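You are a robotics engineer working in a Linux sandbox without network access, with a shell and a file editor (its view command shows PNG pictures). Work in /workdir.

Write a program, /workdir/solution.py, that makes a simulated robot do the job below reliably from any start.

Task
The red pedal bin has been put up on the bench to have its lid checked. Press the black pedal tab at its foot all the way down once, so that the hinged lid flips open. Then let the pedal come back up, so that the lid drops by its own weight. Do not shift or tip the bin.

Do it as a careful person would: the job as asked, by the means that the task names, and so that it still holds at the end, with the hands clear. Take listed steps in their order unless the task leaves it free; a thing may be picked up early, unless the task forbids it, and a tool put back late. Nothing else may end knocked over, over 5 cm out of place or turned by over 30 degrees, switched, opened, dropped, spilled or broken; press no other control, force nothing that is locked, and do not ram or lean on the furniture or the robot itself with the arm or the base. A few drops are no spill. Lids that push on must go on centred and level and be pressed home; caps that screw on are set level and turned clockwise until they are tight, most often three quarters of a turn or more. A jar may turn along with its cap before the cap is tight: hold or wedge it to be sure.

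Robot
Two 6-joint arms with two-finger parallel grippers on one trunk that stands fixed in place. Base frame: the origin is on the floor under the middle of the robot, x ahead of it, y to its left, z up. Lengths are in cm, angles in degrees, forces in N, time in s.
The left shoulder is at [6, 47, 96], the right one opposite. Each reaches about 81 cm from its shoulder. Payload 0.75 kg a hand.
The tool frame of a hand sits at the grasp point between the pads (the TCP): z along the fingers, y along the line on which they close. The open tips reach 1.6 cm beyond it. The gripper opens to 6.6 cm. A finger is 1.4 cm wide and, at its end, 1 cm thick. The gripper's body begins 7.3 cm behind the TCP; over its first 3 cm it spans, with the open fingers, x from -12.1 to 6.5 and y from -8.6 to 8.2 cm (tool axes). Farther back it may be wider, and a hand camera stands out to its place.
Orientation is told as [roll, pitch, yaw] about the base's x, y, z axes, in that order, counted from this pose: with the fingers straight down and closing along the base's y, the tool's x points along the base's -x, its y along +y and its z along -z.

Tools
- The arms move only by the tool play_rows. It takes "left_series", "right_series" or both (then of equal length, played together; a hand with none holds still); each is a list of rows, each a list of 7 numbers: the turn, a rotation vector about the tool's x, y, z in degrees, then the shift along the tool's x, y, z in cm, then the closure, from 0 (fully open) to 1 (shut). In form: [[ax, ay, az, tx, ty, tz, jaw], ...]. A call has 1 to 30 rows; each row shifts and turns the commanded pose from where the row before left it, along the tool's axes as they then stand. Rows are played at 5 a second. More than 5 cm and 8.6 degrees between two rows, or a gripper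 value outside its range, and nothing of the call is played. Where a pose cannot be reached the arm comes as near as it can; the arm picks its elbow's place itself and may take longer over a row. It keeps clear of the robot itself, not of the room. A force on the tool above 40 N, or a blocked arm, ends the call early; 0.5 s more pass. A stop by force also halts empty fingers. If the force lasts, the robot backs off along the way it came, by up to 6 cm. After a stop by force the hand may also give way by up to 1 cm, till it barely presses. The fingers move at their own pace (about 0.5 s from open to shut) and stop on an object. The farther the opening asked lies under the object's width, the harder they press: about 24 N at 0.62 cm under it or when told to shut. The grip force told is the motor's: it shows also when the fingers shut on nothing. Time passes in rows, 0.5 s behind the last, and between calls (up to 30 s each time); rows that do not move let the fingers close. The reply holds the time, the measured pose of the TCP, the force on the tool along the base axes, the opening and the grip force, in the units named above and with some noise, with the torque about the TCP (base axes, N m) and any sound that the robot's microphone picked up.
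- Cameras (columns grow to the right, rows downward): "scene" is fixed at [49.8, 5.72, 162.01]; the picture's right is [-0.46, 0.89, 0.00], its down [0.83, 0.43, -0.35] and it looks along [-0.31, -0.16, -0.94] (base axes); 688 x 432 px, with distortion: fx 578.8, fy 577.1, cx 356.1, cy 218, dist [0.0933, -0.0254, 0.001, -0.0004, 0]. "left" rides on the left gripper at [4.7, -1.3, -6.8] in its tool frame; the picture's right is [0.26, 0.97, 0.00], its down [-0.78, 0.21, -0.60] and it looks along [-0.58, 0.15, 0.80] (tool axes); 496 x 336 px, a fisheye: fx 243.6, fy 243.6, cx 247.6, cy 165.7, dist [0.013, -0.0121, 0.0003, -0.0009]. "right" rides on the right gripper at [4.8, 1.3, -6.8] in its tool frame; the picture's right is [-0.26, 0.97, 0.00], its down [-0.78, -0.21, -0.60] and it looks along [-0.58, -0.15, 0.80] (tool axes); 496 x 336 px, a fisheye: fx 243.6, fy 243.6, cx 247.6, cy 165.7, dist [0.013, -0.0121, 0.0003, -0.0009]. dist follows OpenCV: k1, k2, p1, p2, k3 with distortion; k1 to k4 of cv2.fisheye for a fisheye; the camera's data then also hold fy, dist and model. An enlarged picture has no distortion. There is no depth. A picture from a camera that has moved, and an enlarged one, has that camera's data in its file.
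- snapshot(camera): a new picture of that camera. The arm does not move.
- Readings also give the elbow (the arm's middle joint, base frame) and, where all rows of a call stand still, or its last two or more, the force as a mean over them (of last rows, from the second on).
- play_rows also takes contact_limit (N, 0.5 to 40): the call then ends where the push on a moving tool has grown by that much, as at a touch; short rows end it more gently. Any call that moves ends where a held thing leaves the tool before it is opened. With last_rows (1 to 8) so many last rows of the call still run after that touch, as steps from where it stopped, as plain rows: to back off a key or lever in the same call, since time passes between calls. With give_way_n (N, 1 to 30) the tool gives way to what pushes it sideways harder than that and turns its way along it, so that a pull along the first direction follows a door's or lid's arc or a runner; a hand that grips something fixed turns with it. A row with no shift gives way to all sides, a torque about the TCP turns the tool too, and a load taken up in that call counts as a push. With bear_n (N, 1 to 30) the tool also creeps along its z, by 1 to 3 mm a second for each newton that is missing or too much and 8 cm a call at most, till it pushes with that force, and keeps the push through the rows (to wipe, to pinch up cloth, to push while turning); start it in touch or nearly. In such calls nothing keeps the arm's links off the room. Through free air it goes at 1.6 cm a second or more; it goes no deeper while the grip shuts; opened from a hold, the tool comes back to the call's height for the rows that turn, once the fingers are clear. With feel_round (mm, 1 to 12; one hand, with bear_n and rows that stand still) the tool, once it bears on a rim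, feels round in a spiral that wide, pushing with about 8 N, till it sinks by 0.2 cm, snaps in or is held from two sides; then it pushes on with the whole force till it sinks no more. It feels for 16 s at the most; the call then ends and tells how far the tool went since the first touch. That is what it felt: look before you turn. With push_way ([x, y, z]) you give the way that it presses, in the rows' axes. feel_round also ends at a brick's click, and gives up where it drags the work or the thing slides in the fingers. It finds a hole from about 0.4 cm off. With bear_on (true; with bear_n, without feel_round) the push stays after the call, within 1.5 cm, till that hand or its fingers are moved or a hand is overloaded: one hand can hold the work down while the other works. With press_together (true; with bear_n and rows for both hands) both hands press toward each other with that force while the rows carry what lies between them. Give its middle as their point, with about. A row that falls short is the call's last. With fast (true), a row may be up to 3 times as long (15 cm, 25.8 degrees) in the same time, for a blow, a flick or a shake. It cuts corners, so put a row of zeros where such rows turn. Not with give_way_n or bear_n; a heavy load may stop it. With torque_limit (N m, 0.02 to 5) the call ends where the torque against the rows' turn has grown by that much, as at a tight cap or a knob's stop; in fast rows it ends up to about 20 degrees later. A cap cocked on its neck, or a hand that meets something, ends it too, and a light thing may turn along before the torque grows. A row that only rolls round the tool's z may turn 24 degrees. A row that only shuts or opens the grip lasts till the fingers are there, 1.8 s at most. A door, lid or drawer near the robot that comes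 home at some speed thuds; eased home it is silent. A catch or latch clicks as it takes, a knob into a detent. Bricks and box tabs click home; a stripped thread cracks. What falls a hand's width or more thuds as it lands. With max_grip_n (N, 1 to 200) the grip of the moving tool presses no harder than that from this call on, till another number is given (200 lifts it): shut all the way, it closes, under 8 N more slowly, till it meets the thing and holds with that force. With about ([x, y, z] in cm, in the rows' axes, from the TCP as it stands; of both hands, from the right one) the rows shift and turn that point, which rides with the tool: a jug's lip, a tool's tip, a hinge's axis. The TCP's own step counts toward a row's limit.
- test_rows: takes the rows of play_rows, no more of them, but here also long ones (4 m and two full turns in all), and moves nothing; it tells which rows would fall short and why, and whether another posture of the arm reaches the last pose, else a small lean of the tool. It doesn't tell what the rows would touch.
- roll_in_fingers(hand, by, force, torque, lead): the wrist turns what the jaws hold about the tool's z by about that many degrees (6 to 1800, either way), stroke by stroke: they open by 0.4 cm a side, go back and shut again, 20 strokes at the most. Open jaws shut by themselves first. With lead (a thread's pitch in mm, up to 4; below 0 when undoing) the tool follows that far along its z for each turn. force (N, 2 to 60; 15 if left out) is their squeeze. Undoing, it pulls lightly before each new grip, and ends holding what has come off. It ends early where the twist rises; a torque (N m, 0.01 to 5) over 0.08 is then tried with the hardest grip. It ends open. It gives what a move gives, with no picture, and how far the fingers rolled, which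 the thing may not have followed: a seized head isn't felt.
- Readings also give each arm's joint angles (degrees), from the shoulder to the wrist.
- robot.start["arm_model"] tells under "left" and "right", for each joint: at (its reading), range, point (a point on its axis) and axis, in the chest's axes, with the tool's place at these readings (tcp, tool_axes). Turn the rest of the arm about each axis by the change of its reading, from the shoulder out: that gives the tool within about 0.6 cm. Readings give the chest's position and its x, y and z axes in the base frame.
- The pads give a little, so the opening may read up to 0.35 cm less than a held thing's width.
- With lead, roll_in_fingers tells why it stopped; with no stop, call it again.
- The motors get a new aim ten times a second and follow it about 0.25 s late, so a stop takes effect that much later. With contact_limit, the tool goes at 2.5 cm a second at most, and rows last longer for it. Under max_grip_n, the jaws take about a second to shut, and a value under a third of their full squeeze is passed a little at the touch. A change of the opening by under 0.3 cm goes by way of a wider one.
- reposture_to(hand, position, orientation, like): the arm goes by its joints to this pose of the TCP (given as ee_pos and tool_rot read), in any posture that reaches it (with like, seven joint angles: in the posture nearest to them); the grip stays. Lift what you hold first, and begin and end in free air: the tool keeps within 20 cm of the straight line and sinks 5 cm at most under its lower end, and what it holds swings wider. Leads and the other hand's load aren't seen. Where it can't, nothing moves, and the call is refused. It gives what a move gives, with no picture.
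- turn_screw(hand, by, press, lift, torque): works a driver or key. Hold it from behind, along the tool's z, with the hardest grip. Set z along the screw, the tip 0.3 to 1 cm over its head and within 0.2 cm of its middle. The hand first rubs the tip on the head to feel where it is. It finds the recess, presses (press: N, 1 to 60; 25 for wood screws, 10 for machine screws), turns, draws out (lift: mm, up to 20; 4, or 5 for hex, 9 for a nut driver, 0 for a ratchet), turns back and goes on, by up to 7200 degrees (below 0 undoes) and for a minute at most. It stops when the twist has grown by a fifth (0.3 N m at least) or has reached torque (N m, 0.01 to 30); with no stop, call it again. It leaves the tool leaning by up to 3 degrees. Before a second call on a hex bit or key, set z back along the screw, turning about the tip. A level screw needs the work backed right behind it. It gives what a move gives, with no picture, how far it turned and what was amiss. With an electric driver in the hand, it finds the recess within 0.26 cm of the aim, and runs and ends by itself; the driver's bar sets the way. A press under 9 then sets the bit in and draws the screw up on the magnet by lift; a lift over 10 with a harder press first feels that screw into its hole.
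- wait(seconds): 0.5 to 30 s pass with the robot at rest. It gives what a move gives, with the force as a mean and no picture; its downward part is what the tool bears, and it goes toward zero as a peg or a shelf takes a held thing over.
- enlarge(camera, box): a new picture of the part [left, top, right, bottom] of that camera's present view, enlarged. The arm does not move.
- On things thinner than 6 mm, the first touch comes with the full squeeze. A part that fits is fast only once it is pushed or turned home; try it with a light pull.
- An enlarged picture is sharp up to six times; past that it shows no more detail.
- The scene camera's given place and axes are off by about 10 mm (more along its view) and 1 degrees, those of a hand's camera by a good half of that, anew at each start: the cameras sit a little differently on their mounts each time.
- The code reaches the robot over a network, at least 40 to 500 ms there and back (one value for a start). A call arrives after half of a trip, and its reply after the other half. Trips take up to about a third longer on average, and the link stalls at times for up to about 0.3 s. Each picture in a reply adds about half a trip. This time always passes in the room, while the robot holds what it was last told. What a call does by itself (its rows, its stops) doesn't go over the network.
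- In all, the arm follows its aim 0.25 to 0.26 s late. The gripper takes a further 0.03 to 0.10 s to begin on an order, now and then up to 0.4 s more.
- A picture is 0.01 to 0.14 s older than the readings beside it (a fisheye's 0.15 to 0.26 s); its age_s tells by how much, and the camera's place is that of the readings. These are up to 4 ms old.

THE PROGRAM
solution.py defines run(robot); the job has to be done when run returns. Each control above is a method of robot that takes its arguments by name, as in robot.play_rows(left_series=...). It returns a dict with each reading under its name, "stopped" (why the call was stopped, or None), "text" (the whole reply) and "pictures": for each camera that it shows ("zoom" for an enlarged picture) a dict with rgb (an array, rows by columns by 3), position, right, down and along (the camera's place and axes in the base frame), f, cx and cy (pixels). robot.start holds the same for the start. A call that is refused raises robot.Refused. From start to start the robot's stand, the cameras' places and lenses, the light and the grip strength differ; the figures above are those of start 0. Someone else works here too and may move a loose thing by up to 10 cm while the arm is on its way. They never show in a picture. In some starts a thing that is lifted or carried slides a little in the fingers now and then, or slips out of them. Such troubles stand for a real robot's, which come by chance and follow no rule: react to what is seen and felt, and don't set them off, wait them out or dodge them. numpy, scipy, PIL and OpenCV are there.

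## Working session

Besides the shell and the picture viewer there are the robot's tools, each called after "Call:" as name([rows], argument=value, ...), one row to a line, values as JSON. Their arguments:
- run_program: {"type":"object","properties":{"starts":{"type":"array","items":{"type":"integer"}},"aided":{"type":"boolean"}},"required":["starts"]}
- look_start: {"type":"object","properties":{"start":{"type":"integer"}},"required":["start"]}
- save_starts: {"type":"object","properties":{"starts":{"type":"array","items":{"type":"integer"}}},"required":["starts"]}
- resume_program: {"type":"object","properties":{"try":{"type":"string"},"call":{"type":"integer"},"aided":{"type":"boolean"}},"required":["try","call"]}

Start 0 reads:
clock: 0.0
left_ee_pos: [32.87, 13.24, 101.98]
left_tool_rot: [0.6, 0.4, 0.0]
left_force: [0.2, -0.6, 0.5]
left_ft_torque: [0.03, 0.04, 0.03]
left_grip_width: 6.61
left_gripper_force: 0.2
left_joint angles: [51.5, 14.9, 0.0, 78.0, 0.0, 87.8, 51.5]
left_elbow: [14.35, 36.71, 123.71]
right_ee_pos: [26.3, -12.26, 110.3]
right_tool_rot: [-0.6, 0.3, 0.1]
right_force: [1.0, 1.0, -0.4]
right_ft_torque: [0.02, 0.0, 0.02]
right_grip_width: 6.61
right_gripper_force: 0.0
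right_joint angles: [59.7, 9.9, 0.0, 69.1, 0.0, 101.7, 59.6]
right_elbow: [11.47, -37.39, 124.47]
chest position: [-0.01, 0.0, 96.0]
chest axes: [[1.0, 0.0, 0.0], [0.0, 1.0, 0.0], [0.0, 0.0, 1.0]]
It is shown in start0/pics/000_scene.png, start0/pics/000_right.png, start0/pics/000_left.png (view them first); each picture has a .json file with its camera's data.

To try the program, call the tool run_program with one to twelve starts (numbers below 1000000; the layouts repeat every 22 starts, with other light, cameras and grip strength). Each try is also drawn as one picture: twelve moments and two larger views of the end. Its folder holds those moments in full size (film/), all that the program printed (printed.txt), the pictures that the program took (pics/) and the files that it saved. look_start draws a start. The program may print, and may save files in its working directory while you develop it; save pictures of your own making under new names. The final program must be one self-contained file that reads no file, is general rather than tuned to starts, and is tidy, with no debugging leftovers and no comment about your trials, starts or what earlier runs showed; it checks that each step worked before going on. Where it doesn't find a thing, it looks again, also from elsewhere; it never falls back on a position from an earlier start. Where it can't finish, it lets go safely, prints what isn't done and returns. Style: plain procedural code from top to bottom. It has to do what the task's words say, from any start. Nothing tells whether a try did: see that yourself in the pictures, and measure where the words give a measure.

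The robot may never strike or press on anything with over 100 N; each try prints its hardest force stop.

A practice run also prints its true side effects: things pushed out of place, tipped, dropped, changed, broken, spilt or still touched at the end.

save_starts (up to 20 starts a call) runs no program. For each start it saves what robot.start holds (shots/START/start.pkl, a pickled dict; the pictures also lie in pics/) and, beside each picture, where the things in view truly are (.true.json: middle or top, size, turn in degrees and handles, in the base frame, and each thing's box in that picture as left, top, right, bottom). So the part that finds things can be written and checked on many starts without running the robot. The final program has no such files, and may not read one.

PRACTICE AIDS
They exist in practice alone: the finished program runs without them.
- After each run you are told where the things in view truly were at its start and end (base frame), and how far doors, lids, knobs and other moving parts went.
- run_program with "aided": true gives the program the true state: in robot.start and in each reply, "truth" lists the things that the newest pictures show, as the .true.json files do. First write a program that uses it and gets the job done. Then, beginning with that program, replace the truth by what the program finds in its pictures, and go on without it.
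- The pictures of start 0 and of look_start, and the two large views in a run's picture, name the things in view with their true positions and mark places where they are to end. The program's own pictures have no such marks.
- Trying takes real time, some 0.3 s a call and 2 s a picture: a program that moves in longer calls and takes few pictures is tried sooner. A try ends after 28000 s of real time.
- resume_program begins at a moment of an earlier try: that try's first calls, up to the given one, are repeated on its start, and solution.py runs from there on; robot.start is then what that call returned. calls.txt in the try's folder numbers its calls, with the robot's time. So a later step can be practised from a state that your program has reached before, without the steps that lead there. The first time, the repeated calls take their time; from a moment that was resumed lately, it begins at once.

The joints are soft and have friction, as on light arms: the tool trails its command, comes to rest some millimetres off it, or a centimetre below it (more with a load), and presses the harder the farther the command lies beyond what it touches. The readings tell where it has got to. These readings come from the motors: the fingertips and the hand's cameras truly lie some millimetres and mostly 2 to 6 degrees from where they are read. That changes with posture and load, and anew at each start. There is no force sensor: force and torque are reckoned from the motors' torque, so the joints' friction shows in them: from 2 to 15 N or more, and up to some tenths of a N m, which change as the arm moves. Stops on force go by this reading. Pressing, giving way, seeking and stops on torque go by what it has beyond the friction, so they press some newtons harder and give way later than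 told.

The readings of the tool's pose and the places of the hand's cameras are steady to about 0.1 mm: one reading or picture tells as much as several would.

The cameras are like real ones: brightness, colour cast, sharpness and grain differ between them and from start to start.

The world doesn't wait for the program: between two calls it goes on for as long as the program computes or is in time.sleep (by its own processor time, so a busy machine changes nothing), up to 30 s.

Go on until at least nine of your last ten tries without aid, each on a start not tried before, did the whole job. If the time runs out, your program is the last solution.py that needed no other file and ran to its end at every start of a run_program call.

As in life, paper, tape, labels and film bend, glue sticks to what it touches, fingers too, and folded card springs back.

```bash
cd /workdir; ls -laR . | head -50; cat start0/pics/*.json
```

```text
.:
total 16
drwxr-xr-x  4 agent agent 4096 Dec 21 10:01 .
drwxr-xr-x 22 root  root  4096 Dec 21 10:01 ..
drwxr-xr-x  2 agent agent 4096 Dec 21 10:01 pics
drwxr-xr-x  3 agent agent 4096 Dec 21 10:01 start0

./pics:
total 8
drwxr-xr-x 2 agent agent 4096 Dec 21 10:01 .
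drwxr-xr-x 4 agent agent 4096 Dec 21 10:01 ..

./start0:
total 12
drwxr-xr-x 3 agent agent 4096 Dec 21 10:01 .
drwxr-xr-x 4 agent agent 4096 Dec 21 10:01 ..
drwxr-xr-x 2 agent agent 4096 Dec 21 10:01 pics

./start0/pics:
total 780
drwxr-xr-x 2 agent agent   4096 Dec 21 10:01 .
drwxr-xr-x 3 agent agent   4096 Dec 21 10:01 ..
-rw-r--r-- 1 agent agent    271 Jan  1  1970 000_left.json
-rw-r--r-- 1 agent agent 208995 Jan  1  1970 000_left.png
-rw-r--r-- 1 agent agent    274 Jan  1  1970 000_right.json
-rw-r--r-- 1 agent agent 217088 Jan  1  1970 000_right.png
-rw-r--r-- 1 agent agent    272 Jan  1  1970 000_scene.json
-rw-r--r-- 1 agent agent 345163 Jan  1  1970 000_scene.png
{"position": [28.2, 11.81, 108.77], "right": [-0.2539, 0.9672, 0.0112], "down": [0.7804, 0.1979, 0.5931], "along": [0.5714, 0.1593, -0.8051], "f": 243.6, "cx": 247.6, "cy": 165.7, "fy": 243.6, "dist": [0.013, -0.0121, 0.0003, -0.0009], "model": "fisheye", "age_s": 0.197}{"position": [21.55, -10.92, 117.23], "right": [0.2556, 0.9667, -0.0122], "down": [0.7786, -0.1984, 0.5952], "along": [0.573, -0.1616, -0.8034], "f": 243.6, "cx": 247.6, "cy": 165.7, "fy": 243.6, "dist": [0.013, -0.0121, 0.0003, -0.0009], "model": "fisheye", "age_s": 0.205}{"position": [49.8, 5.72, 162.01], "right": [-0.4613, 0.8872, 0.0], "down": [0.8325, 0.4329, -0.3458], "along": [-0.3068, -0.1595, -0.9383], "f": 578.8, "cx": 356.1, "cy": 218.0, "fy": 577.1, "dist": [0.0933, -0.0254, 0.001, -0.0004, 0], "model": "radial", "age_s": 0.048}
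```

View /workdir/start0/pics/000_scene.png

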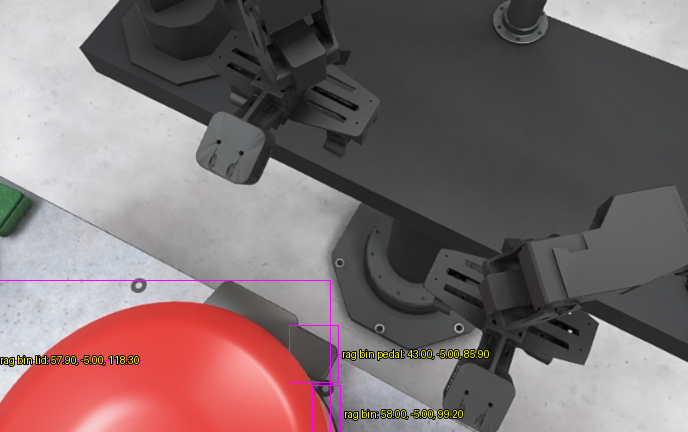

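View /workdir/start0/pics/000_right.png

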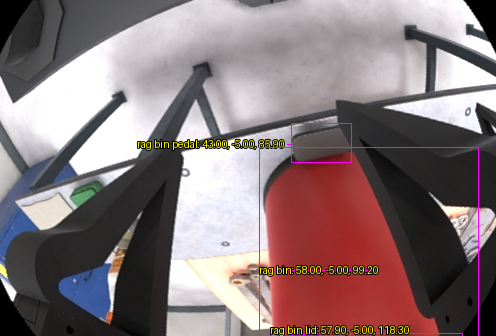

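View /workdir/start0/pics/000_left.png

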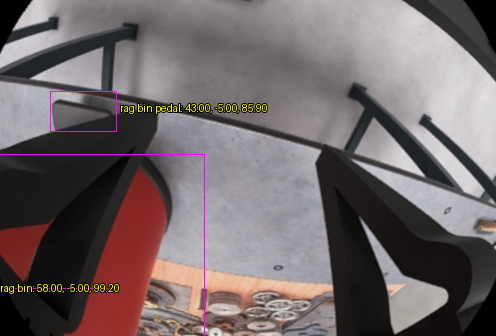

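Call:
save_starts(starts=[0,1,2,3,4,5,6,7,8,9,10,11])

```text
shots/0: start.pkl, pics/000_scene.true.json, pics/000_right.true.json, pics/000_left.true.json
shots/1: start.pkl, pics/000_scene.true.json, pics/000_right.true.json, pics/000_left.true.json
shots/2: start.pkl, pics/000_scene.true.json, pics/000_right.true.json, pics/000_left.true.json
shots/3: start.pkl, pics/000_scene.true.json, pics/000_right.true.json, pics/000_left.true.json
shots/4: start.pkl, pics/000_scene.true.json, pics/000_right.true.json, pics/000_left.true.json
shots/5: start.pkl, pics/000_scene.true.json, pics/000_right.true.json, pics/000_left.true.json
shots/6: start.pkl, pics/000_scene.true.json, pics/000_right.true.json, pics/000_left.true.json
shots/7: start.pkl, pics/000_scene.true.json, pics/000_right.true.json, pics/000_left.true.json
shots/8: start.pkl, pics/000_scene.true.json, pics/000_right.true.json, pics/000_left.true.json
shots/9: start.pkl, pics/000_scene.true.json, pics/000_right.true.json, pics/000_left.true.json
shots/10: start.pkl, pics/000_scene.true.json, pics/000_right.true.json, pics/000_left.true.json
shots/11: start.pkl, pics/000_scene.true.json, pics/000_right.true.json, pics/000_left.true.json
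```

Call:
look_start(start=1)

```text
clock: 0.0
left_ee_pos: [32.93, 13.11, 102.0]
left_tool_rot: [0.5, 0.4, 0.0]
left_force: [-0.6, -0.3, -0.7]
left_ft_torque: [-0.02, -0.02, -0.04]
left_grip_width: 6.61
left_gripper_force: 0.0
left_joint angles: [51.5, 15.1, 0.0, 77.6, 0.0, 88.0, 51.4]
left_elbow: [14.5, 36.48, 123.15]
right_ee_pos: [32.34, -14.43, 102.0]
right_tool_rot: [-0.6, 0.4, 0.1]
right_force: [-0.3, 0.2, 0.1]
right_ft_torque: [-0.02, -0.03, -0.01]
right_grip_width: 6.61
right_gripper_force: 0.0
right_joint angles: [51.0, 12.3, 0.0, 81.6, 0.0, 86.8, 50.9]
right_elbow: [13.66, -37.46, 124.11]
chest position: [0.01, 0.0, 96.0]
chest axes: [[1.0, 0.0, 0.0], [0.0, 1.0, 0.0], [0.0, 0.0, 1.0]]
pictures: runs/002_start1/pics/000_scene.png, runs/002_start1/pics/000_right.png, runs/002_start1/pics/000_left.png
```

```bash
cd /workdir; cat shots/0/pics/000_scene.true.json; echo; cat shots/0/pics/000_right.true.json; echo; ls shots/0 shots/0/pics; python3 -c "
import pickle
s=pickle.load(open('shots/0/start.pkl','rb'))
for k,v in s.items():
    if k=='pictures':
        for c,p in v.items(): print(c,{a:(b if a!='rgb' else b.shape) for a,b in p.items()})
    else: print(k,':',v)
"; nproc; free -g
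```

```text
{"time_s": 0.0, "things": [{"name": "rag bin pedal", "centre": [43.0, -5.0, 85.9], "handles": [[42.7, -5.0, 86.4]], "moves": "turns", "axis": [0.0, -1.0, 0.0], "pivot": [67.5, -5.0, 85.6], "now": -0.0, "shut_open": [0.0, 6.0], "box": [289, 325, 338, 382]}, {"name": "rag bin", "centre": [58.0, -5.0, 99.2], "size": [25.0, 25.0, 34.5], "yaw": -90.0, "tilt": 0, "foot_top_z": [82.0, 116.5], "box": [312, 385, 340, 440]}, {"name": "rag bin lid", "centre": [57.9, -5.0, 118.3], "handles": [[44.3, -5.0, 117.1]], "moves": "turns", "axis": [0.0, 1.0, 0.0], "pivot": [70.5, -5.0, 116.9], "now": -0.0, "shut_open": [0.0, 94.0], "box": [-7, 280, 330, 446]}]}
{"time_s": 0.0, "things": [{"name": "rag bin pedal", "centre": [43.0, -5.0, 85.9], "handles": [[42.7, -5.0, 86.4]], "moves": "turns", "axis": [0.0, -1.0, 0.0], "pivot": [67.5, -5.0, 85.6], "now": -0.0, "shut_open": [0.0, 6.0], "box": [291, 123, 351, 162]}, {"name": "rag bin", "centre": [58.0, -5.0, 99.2], "size": [25.0, 25.0, 34.5], "yaw": -90.0, "tilt": 0, "foot_top_z": [82.0, 116.5], "box": [259, 147, 478, 388]}, {"name": "rag bin lid", "centre": [57.9, -5.0, 118.3], "handles": [[44.3, -5.0, 117.1]], "moves": "turns", "axis": [0.0, 1.0, 0.0], "pivot": [70.5, -5.0, 116.9], "now": -0.0, "shut_open": [0.0, 94.0], "box": [270, 333, 462, 413]}]}
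shots/0:
pics
start.pkl

shots/0/pics:
000_left.json
000_left.png
000_left.true.json
000_right.json
000_right.png
000_right.true.json
000_scene.json
000_scene.png
000_scene.true.json
stopped : None
text : clock: 0.0
left_ee_pos: [32.87, 13.24, 101.98]
left_tool_rot: [0.6, 0.4, 0.0]
left_force: [0.2, -0.6, 0.5]
left_ft_torque: [0.03, 0.04, 0.03]
left_grip_width: 6.61
left_gripper_force: 0.2
left_joint angles: [51.5, 14.9, 0.0, 78.0, 0.0, 87.8, 51.5]
left_elbow: [14.35, 36.71, 123.71]
right_ee_pos: [26.3, -12.26, 110.3]
right_tool_rot: [-0.6, 0.3, 0.1]
right_force: [1.0, 1.0, -0.4]
right_ft_torque: [0.02, 0.0, 0.02]
right_grip_width: 6.61
right_gripper_force: 0.0
right_joint angles: [59.7, 9.9, 0.0, 69.1, 0.0, 101.7, 59.6]
right_elbow: [11.47, -37.39, 124.47]
chest position: [-0.01, 0.0, 96.0]
chest axes: [[1.0, 0.0, 0.0], [0.0, 1.0, 0.0], [0.0, 0.0, 1.0]]
clock : 0.0
left_ee_pos : [32.87, 13.24, 101.98]
left_tool_rot : [0.6, 0.4, 0.0]
left_force : [0.2, -0.6, 0.5]
left_ft_torque : [0.03, 0.04, 0.03]
left_grip_width : 6.61
left_gripper_force : 0.2
left_joint angles : [51.5, 14.9, 0.0, 78.0, 0.0, 87.8, 51.5]
left_elbow : [14.35, 36.71, 123.71]
right_ee_pos : [26.3, -12.26, 110.3]
right_tool_rot : [-0.6, 0.3, 0.1]
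right_force : [1.0, 1.0, -0.4]
right_ft_torque : [0.02, 0.0, 0.02]
right_grip_width : 6.61
right_gripper_force : 0.0
right_joint angles : [59.7, 9.9, 0.0, 69.1, 0.0, 101.7, 59.6]
right_elbow : [11.47, -37.39, 124.47]
chest position : [-0.01, 0.0, 96.0]
chest axes : [[1.0, 0.0, 0.0], [0.0, 1.0, 0.0], [0.0, 0.0, 1.0]]
scene {'position': array([ 49.8 ,   5.72, 162.01]), 'right': array([-0.4613,  0.8872,  0.    ]), 'down': array([ 0.8325,  0.4329, -0.3458]), 'along': array([-0.3068, -0.1595, -0.9383]), 'f': 578.8, 'cx': 356.1, 'cy': 218.0, 'fy': 577.1, 'dist': array([ 0.0933, -0.0254,  0.001 , -0.0004,  0.    ]), 'model': 'radial', 'age_s': 0.048, 'rgb': (432, 688, 3)}
right {'position': array([ 21.55, -10.92, 117.23]), 'right': array([ 0.2556,  0.9667, -0.0122]), 'down': array([ 0.7786, -0.1984,  0.5952]), 'along': array([ 0.573 , -0.1616, -0.8034]), 'f': 243.6, 'cx': 247.6, 'cy': 165.7, 'fy': 243.6, 'dist': array([ 0.013 , -0.0121,  0.0003, -0.0009]), 'model': 'fisheye', 'age_s': 0.205, 'rgb': (336, 496, 3)}
left {'position': array([ 28.2 ,  11.81, 108.77]), 'right': array([-0.2539,  0.9672,  0.0112]), 'down': array([0.7804, 0.1979, 0.5931]), 'along': array([ 0.5714,  0.1593, -0.8051]), 'f': 243.6, 'cx': 247.6, 'cy': 165.7, 'fy': 243.6, 'dist': array([ 0.013 , -0.0121,  0.0003, -0.0009]), 'model': 'fisheye', 'age_s': 0.197, 'rgb': (336, 496, 3)}
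arm_model : {'left': {'at': [51.52, 14.89, 0.01, 78.02, -0.02, 87.85, 51.46], 'range': [[-175.0, 175.0], [-104.0, 70.0], [0.0, 0.0], [2.0, 178.0], [-175.0, 175.0], [-105.0, 126.0], [-175.0, 175.0]], 'point': [[6.0, 47.0, -4.8], [6.0, 47.0, 0.0], [6.0, 47.0, 0.0], [14.38, 36.46, 27.46], [26.81, 20.82, 26.45], [33.02, 13.01, 25.94], [32.94, 13.12, 15.47]], 'axis': [[0.0, 0.0, -1.0], [0.7828, 0.6223, 0.0], [0.0, 0.0, 0.0], [0.7828, 0.6223, 0.0], [-0.6215, 0.7818, 0.0508], [0.7828, 0.6222, 0.0004], [0.0079, -0.0106, 0.9999]], 'slides': [False, False, False, False, False, False, False], 'tcp': [32.87, 13.22, 5.97], 'tool_axes': [[-1.0, 0.0002, 0.0071], [0.0003, 0.9999, 0.0106], [-0.0071, 0.0106, -0.9999]]}, 'right': {'at': [59.72, 9.88, 0.0, 69.09, -0.02, 101.71, 59.56], 'range': [[-175.0, 175.0], [-104.0, 70.0], [0.0, 0.0], [2.0, 178.0], [-175.0, 175.0], [-105.0, 126.0], [-175.0, 175.0]], 'point': [[6.0, -47.0, -4.81], [6.0, -47.0, 0.0], [6.0, -47.0, 0.0], [11.55, -37.49, 28.53], [21.45, -20.53, 32.36], [26.4, -12.06, 34.27], [26.34, -12.17, 23.8]], 'axis': [[0.0, 0.0, 1.0], [-0.8636, 0.5042, 0.0], [0.0, 0.0, 0.0], [-0.8636, 0.5042, 0.0], [0.4949, 0.8476, 0.1912], [-0.8635, 0.5043, -0.0004], [-0.0057, -0.0105, -0.9999]], 'slides': [False, False, False, False, False, False, False], 'tcp': [26.3, -12.27, 14.3], 'tool_axes': [[-1.0, -0.0019, 0.0049], [-0.0019, 0.9999, -0.0105], [-0.0049, -0.0105, -0.9999]]}}
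2
               total        used        free      shared  buff/cache   available
Mem:               3           0           3           0           0           3
Swap:              0           0           0
```

View /workdir/runs/002_start1/pics/000_scene.png

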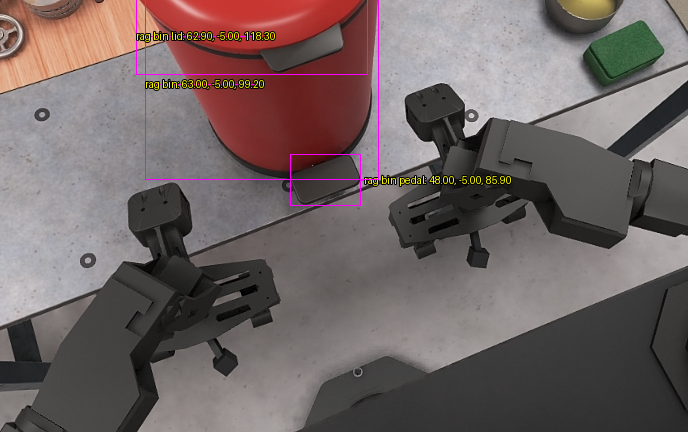

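Call:
save_starts(starts=[12,13,14,15,16,17,18,19,20,21,22,23,24,25,44,45])

```text
shots/12: start.pkl, pics/000_scene.true.json, pics/000_right.true.json, pics/000_left.true.json
shots/13: start.pkl, pics/000_scene.true.json, pics/000_right.true.json, pics/000_left.true.json
shots/14: start.pkl, pics/000_scene.true.json, pics/000_right.true.json, pics/000_left.true.json
shots/15: start.pkl, pics/000_scene.true.json, pics/000_right.true.json, pics/000_left.true.json
shots/16: start.pkl, pics/000_scene.true.json, pics/000_right.true.json, pics/000_left.true.json
shots/17: start.pkl, pics/000_scene.true.json, pics/000_right.true.json, pics/000_left.true.json
shots/18: start.pkl, pics/000_scene.true.json, pics/000_right.true.json, pics/000_left.true.json
shots/19: start.pkl, pics/000_scene.true.json, pics/000_right.true.json, pics/000_left.true.json
shots/20: start.pkl, pics/000_scene.true.json, pics/000_right.true.json, pics/000_left.true.json
shots/21: start.pkl, pics/000_scene.true.json, pics/000_right.true.json, pics/000_left.true.json
shots/22: start.pkl, pics/000_scene.true.json, pics/000_right.true.json, pics/000_left.true.json
shots/23: start.pkl, pics/000_scene.true.json, pics/000_right.true.json, pics/000_left.true.json
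shots/24: start.pkl, pics/000_scene.true.json, pics/000_right.true.json, pics/000_left.true.json
shots/25: start.pkl, pics/000_scene.true.json, pics/000_right.true.json, pics/000_left.true.json
shots/44: start.pkl, pics/000_scene.true.json, pics/000_right.true.json, pics/000_left.true.json
shots/45: start.pkl, pics/000_scene.true.json, pics/000_right.true.json, pics/000_left.true.json
```

```bash
cd /workdir; cat > lst.py <<'E'
import pickle,json,glob,numpy as np,os
from PIL import Image
ids=sorted(int(d) for d in os.listdir('shots'))
for i in ids:
    s=pickle.load(open(f'shots/{i}/start.pkl','rb'))
    T={}
    for c in ['scene','left','right']:
        for t in json.load(open(f'shots/{i}/pics/000_{c}.true.json'))['things']: T[t['name']]=t
    b=T.get('rag bin',{});p=T.get('rag bin pedal',{})
    pic=s.get('pictures',s)
    print(i,b.get('centre'),b.get('size'),b.get('yaw'),b.get('foot_top_z'),'ped',p.get('centre'),p.get('pivot'),p.get('shut_open'),'L',s['left_ee_pos'],'R',s['right_ee_pos'],'cam',pic['scene']['position'],[k for k in T if 'rag bin' not in k])
E
python3 lst.py
```

```text
0 [58.0, -5.0, 99.2] [25.0, 25.0, 34.5] -90.0 [82.0, 116.5] ped [43.0, -5.0, 85.9] [67.5, -5.0, 85.6] [0.0, 6.0] L [32.87, 13.24, 101.98] R [26.3, -12.26, 110.3] cam [ 49.8    5.72 162.01] []
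1 [63.0, -5.0, 99.2] [25.0, 25.0, 34.5] -90.0 [82.0, 116.5] ped [48.0, -5.0, 85.9] [72.5, -5.0, 85.6] [0.0, 6.0] L [32.93, 13.11, 102.0] R [32.34, -14.43, 102.0] cam [ 22.63   1.39 163.56] []
2 [63.0, 0.0, 99.2] [25.0, 25.0, 34.5] -90.0 [82.0, 116.5] ped [48.0, 0.0, 85.9] [72.5, 0.0, 85.6] [0.0, 6.0] L [26.69, 11.34, 106.53] R [31.47, -16.32, 110.98] cam [ 18.56  -1.22 162.46] []
3 [58.0, -5.0, 99.2] [25.0, 25.0, 34.5] -90.0 [82.0, 116.5] ped [43.0, -5.0, 85.9] [67.5, -5.0, 85.6] [0.0, 6.0] L [33.77, 10.79, 101.92] R [30.89, -17.37, 111.31] cam [  5.56   1.16 159.31] []
4 [63.0, -5.0, 99.2] [25.0, 25.0, 34.5] -90.0 [82.0, 116.5] ped [48.0, -5.0, 85.9] [72.5, -5.0, 85.6] [0.0, 6.0] L [32.97, 12.85, 104.64] R [29.15, -20.15, 112.95] cam [ 14.6    2.08 162.18] []
5 [63.0, 0.0, 99.2] [25.0, 25.0, 34.5] -90.0 [82.0, 116.5] ped [48.0, 0.0, 85.9] [72.5, 0.0, 85.6] [0.0, 6.0] L [31.22, 16.74, 107.7] R [33.0, -12.84, 105.54] cam [ 52.27 -17.99 159.18] []
6 [58.0, -5.0, 99.2] [25.0, 25.0, 34.5] -90.0 [82.0, 116.5] ped [43.0, -5.0, 85.9] [67.5, -5.0, 85.6] [0.0, 6.0] L [33.38, 11.71, 101.89] R [34.47, -23.78, 105.14] cam [  5.26  -3.88 159.25] ['oiling sponge', 'open oil tin']
7 [63.0, -5.0, 99.2] [25.0, 25.0, 34.5] -90.0 [82.0, 116.5] ped [48.0, -5.0, 85.9] [72.5, -5.0, 85.6] [0.0, 6.0] L [27.92, 8.04, 104.9] R [25.95, -12.93, 110.59] cam [ 23.05  -9.23 163.07] []
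8 [63.0, 0.0, 99.2] [25.0, 25.0, 34.5] -90.0 [82.0, 116.5] ped [48.0, 0.0, 85.9] [72.5, 0.0, 85.6] [0.0, 6.0] L [26.54, 11.77, 107.55] R [31.3, -16.65, 110.89] cam [ 30.19  -4.57 164.47] []
9 [58.0, -5.0, 99.2] [25.0, 25.0, 34.5] -90.0 [82.0, 116.5] ped [43.0, -5.0, 85.9] [67.5, -5.0, 85.6] [0.0, 6.0] L [34.3, 8.84, 101.83] R [29.66, -19.32, 113.89] cam [ 12.64  -1.63 161.83] []
10 [63.0, -5.0, 99.2] [25.0, 25.0, 34.5] -90.0 [82.0, 116.5] ped [48.0, -5.0, 85.9] [72.5, -5.0, 85.6] [0.0, 6.0] L [33.07, 12.75, 102.0] R [30.87, -17.45, 111.52] cam [ 13.29  -6.89 160.53] []
11 [63.0, 0.0, 99.2] [25.0, 25.0, 34.5] -90.0 [82.0, 116.5] ped [48.0, 0.0, 85.9] [72.5, 0.0, 85.6] [0.0, 6.0] L [33.55, 11.41, 101.92] R [33.1, -12.51, 101.92] cam [ 12.05   0.61 159.16] []
12 [63.0, -5.0, 99.2] [25.0, 25.0, 34.5] -90.0 [82.0, 116.5] ped [48.0, -5.0, 85.9] [72.5, -5.0, 85.6] [0.0, 6.0] L [28.19, 6.68, 105.25] R [26.61, -11.55, 108.67] cam [ 51.98  16.71 159.57] []
13 [63.0, 0.0, 99.2] [25.0, 25.0, 34.5] -90.0 [82.0, 116.5] ped [48.0, 0.0, 85.9] [72.5, 0.0, 85.6] [0.0, 6.0] L [33.62, 11.29, 101.98] R [37.39, -18.76, 102.01] cam [ 12.13  -1.05 160.41] ['oiling sponge', 'open oil tin']
14 [63.0, 0.0, 99.2] [25.0, 25.0, 34.5] -90.0 [82.0, 116.5] ped [48.0, 0.0, 85.9] [72.5, 0.0, 85.6] [0.0, 6.0] L [33.19, 12.42, 101.99] R [31.31, -16.6, 111.0] cam [ 17.86 -14.67 160.85] []
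15 [63.0, 0.0, 99.2] [25.0, 25.0, 34.5] -90.0 [82.0, 116.5] ped [48.0, 0.0, 85.9] [72.5, 0.0, 85.6] [0.0, 6.0] L [32.75, 13.55, 102.0] R [32.18, -14.76, 102.06] cam [ 11.29  -5.53 159.59] []
16 [63.0, 0.0, 99.2] [25.0, 25.0, 34.5] -90.0 [82.0, 116.5] ped [48.0, 0.0, 85.9] [72.5, 0.0, 85.6] [0.0, 6.0] L [26.03, 12.92, 107.45] R [27.62, -8.87, 106.07] cam [ 48.86  -7.39 162.47] []
17 [63.0, 0.0, 99.2] [25.0, 25.0, 34.5] -90.0 [82.0, 116.5] ped [48.0, 0.0, 85.9] [72.5, 0.0, 85.6] [0.0, 6.0] L [27.48, 9.31, 108.32] R [26.33, -12.18, 108.16] cam [ 30.78   3.01 164.28] []
18 [63.0, 0.0, 99.2] [25.0, 25.0, 34.5] -90.0 [82.0, 116.5] ped [48.0, 0.0, 85.9] [72.5, 0.0, 85.6] [0.0, 6.0] L [32.06, 15.08, 102.03] R [32.59, -13.83, 102.05] cam [ 13.24   2.34 160.58] ['oiling sponge']
19 [63.0, 0.0, 99.2] [25.0, 25.0, 34.5] -90.0 [82.0, 116.5] ped [48.0, 0.0, 85.9] [72.5, 0.0, 85.6] [0.0, 6.0] L [27.16, 10.33, 106.33] R [33.29, -12.1, 101.96] cam [ 52.95 -16.89 159.98] []
20 [63.0, 0.0, 99.2] [25.0, 25.0, 34.5] -90.0 [82.0, 116.5] ped [48.0, 0.0, 85.9] [72.5, 0.0, 85.6] [0.0, 6.0] L [32.33, 14.41, 102.02] R [27.28, -9.78, 107.3] cam [ 53.2   20.84 159.46] []
21 [63.0, 0.0, 99.2] [25.0, 25.0, 34.5] -90.0 [82.0, 116.5] ped [48.0, 0.0, 85.9] [72.5, 0.0, 85.6] [0.0, 6.0] L [36.74, 20.02, 104.09] R [33.59, -11.05, 101.96] cam [ 11.11   7.52 160.19] []
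22 [58.0, -5.0, 99.2] [25.0, 25.0, 34.5] -90.0 [82.0, 116.5] ped [43.0, -5.0, 85.9] [67.5, -5.0, 85.6] [0.0, 6.0] L [33.49, 11.57, 101.97] R [35.22, -22.6, 107.95] cam [ 42.68  -6.48 163.3 ] ['oiling sponge']
23 [63.0, -5.0, 99.2] [25.0, 25.0, 34.5] -90.0 [82.0, 116.5] ped [48.0, -5.0, 85.9] [72.5, -5.0, 85.6] [0.0, 6.0] L [34.22, 9.08, 101.92] R [35.29, -22.48, 102.08] cam [ 47.92 -16.52 162.63] ['oiling sponge']
24 [63.0, 0.0, 99.2] [25.0, 25.0, 34.5] -90.0 [82.0, 116.5] ped [48.0, 0.0, 85.9] [72.5, 0.0, 85.6] [0.0, 6.0] L [37.22, 19.04, 101.97] R [33.22, -12.25, 101.96] cam [ 12.15  -5.16 159.82] []
25 [58.0, -5.0, 99.2] [25.0, 25.0, 34.5] -90.0 [82.0, 116.5] ped [43.0, -5.0, 85.9] [67.5, -5.0, 85.6] [0.0, 6.0] L [28.5, 5.75, 107.87] R [31.54, -16.09, 104.09] cam [ 10.99  -7.3  161.4 ] []
44 [58.0, -5.0, 99.2] [25.0, 25.0, 34.5] -90.0 [82.0, 116.5] ped [43.0, -5.0, 85.9] [67.5, -5.0, 85.6] [0.0, 6.0] L [28.03, 7.68, 106.06] R [35.09, -22.8, 108.05] cam [  6.99  -8.78 160.17] ['oiling sponge']
45 [63.0, -5.0, 99.2] [25.0, 25.0, 34.5] -90.0 [82.0, 116.5] ped [48.0, -5.0, 85.9] [72.5, -5.0, 85.6] [0.0, 6.0] L [28.02, 7.61, 105.61] R [31.85, -15.52, 102.04] cam [ 46.53  -6.44 163.5 ] []
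```

```bash
cd /workdir; cat > mont.py <<'E'
import pickle,sys,numpy as np,cv2
from PIL import Image
def mont(ids,cam,out,cols=3):
    ims=[]
    for i in ids:
        s=pickle.load(open(f'shots/{i}/start.pkl','rb'))
        im=s.get('pictures',s)[cam]['rgb'].copy()
        cv2.putText(im,str(i),(5,25),0,0.9,(0,255,255),2)
        ims.append(im)
    while len(ims)%cols: ims.append(ims[0]*0)
    Image.fromarray(np.vstack([np.hstack(ims[k:k+cols]) for k in range(0,len(ims),cols)])).save(out)
mont(range(0,12),'scene','pics/m0.png')
mont(range(12,24),'scene','pics/m1.png')
mont(range(0,12),'right','pics/m2.png',4)
mont(range(0,12),'left','pics/m3.png',4)
E
python3 mont.py; python3 -c "
import pickle
s=pickle.load(open('shots/0/start.pkl','rb'));print(s.keys())
"; cat shots/6/pics/000_*.true.json
```

```text
dict_keys(['stopped', 'text', 'clock', 'left_ee_pos', 'left_tool_rot', 'left_force', 'left_ft_torque', 'left_grip_width', 'left_gripper_force', 'left_joint angles', 'left_elbow', 'right_ee_pos', 'right_tool_rot', 'right_force', 'right_ft_torque', 'right_grip_width', 'right_gripper_force', 'right_joint angles', 'right_elbow', 'chest position', 'chest axes', 'pictures', 'arm_model'])
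{"time_s": 0.0, "things": [{"name": "rag bin pedal", "centre": [43.0, -5.0, 85.9], "handles": [[42.7, -5.0, 86.4]], "moves": "turns", "axis": [0.0, -1.0, 0.0], "pivot": [67.5, -5.0, 85.6], "now": -0.0, "shut_open": [0.0, 6.0]}, {"name": "rag bin", "centre": [58.0, -5.0, 99.2], "size": [25.0, 25.0, 34.5], "yaw": -90.0, "tilt": 0, "foot_top_z": [82.0, 116.5], "box": [-27, 152, 207, 439]}, {"name": "rag bin lid", "centre": [57.9, -5.0, 118.3], "handles": [[44.3, -5.0, 117.1]], "moves": "turns", "axis": [0.0, 1.0, 0.0], "pivot": [70.5, -5.0, 116.9], "now": -0.0, "shut_open": [0.0, 94.0]}, {"name": "oiling sponge", "centre": [45.5, -55.0, 83.6], "corners": [[48.8, -59.3, 82.3], [48.2, -50.3, 82.3], [42.2, -50.7, 82.3], [42.8, -59.7, 83.7]], "top_z": 85.2}, {"name": "open oil tin", "centre": [56.5, -54.0, 84.0], "size": [11.0, 11.0, 4.0], "yaw": -90.0, "tilt": 0, "foot_top_z": [82.0, 86.0]}]}{"time_s": 0.0, "things": [{"name": "rag bin pedal", "centre": [43.0, -5.0, 85.9], "handles": [[42.7, -5.0, 86.4]], "moves": "turns", "axis": [0.0, -1.0, 0.0], "pivot": [67.5, -5.0, 85.6], "now": -0.0, "shut_open": [0.0, 6.0], "box": [377, 75, 441, 117]}, {"name": "rag bin", "centre": [58.0, -5.0, 99.2], "size": [25.0, 25.0, 34.5], "yaw": -90.0, "tilt": 0, "foot_top_z": [82.0, 116.5], "box": [290, 133, 522, 438]}, {"name": "rag bin lid", "centre": [57.9, -5.0, 118.3], "handles": [[44.3, -5.0, 117.1]], "moves": "turns", "axis": [0.0, 1.0, 0.0], "pivot": [70.5, -5.0, 116.9], "now": -0.0, "shut_open": [0.0, 94.0]}, {"name": "oiling sponge", "centre": [45.5, -55.0, 83.6], "corners": [[48.8, -59.3, 82.3], [48.2, -50.3, 82.3], [42.2, -50.7, 82.3], [42.8, -59.7, 83.7]], "top_z": 85.2, "box": [61, 170, 112, 214]}, {"name": "open oil tin", "centre": [56.5, -54.0, 84.0], "size": [11.0, 11.0, 4.0], "yaw":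 -90.0, "tilt": 0, "foot_top_z": [82.0, 86.0], "box": [109, 225, 139, 265]}]}{"time_s": 0.0, "things": [{"name": "rag bin pedal", "centre": [43.0, -5.0, 85.9], "handles": [[42.7, -5.0, 86.4]], "moves": "turns", "axis": [0.0, -1.0, 0.0], "pivot": [67.5, -5.0, 85.6], "now": -0.0, "shut_open": [0.0, 6.0], "box": [317, 196, 384, 232]}, {"name": "rag bin", "centre": [58.0, -5.0, 99.2], "size": [25.0, 25.0, 34.5], "yaw": -90.0, "tilt": 0, "foot_top_z": [82.0, 116.5], "box": [224, -4, 448, 206]}, {"name": "rag bin lid", "centre": [57.9, -5.0, 118.3], "handles": [[44.3, -5.0, 117.1]], "moves": "turns", "axis": [0.0, 1.0, 0.0], "pivot": [70.5, -5.0, 116.9], "now": -0.0, "shut_open": [0.0, 94.0], "box": [225, -4, 442, 61]}, {"name": "oiling sponge", "centre": [45.5, -55.0, 83.6], "corners": [[48.8, -59.3, 82.3], [48.2, -50.3, 82.3], [42.2, -50.7, 82.3], [42.8, -59.7, 83.7]], "top_z": 85.2, "box": [649, 157, 715, 211]}, {"name": "open oil tin", "centre": [56.5, -54.0, 84.0], "size": [11.0, 11.0, 4.0], "yaw": -90.0, "tilt": 0, "foot_top_z": [82.0, 86.0]}]}
```

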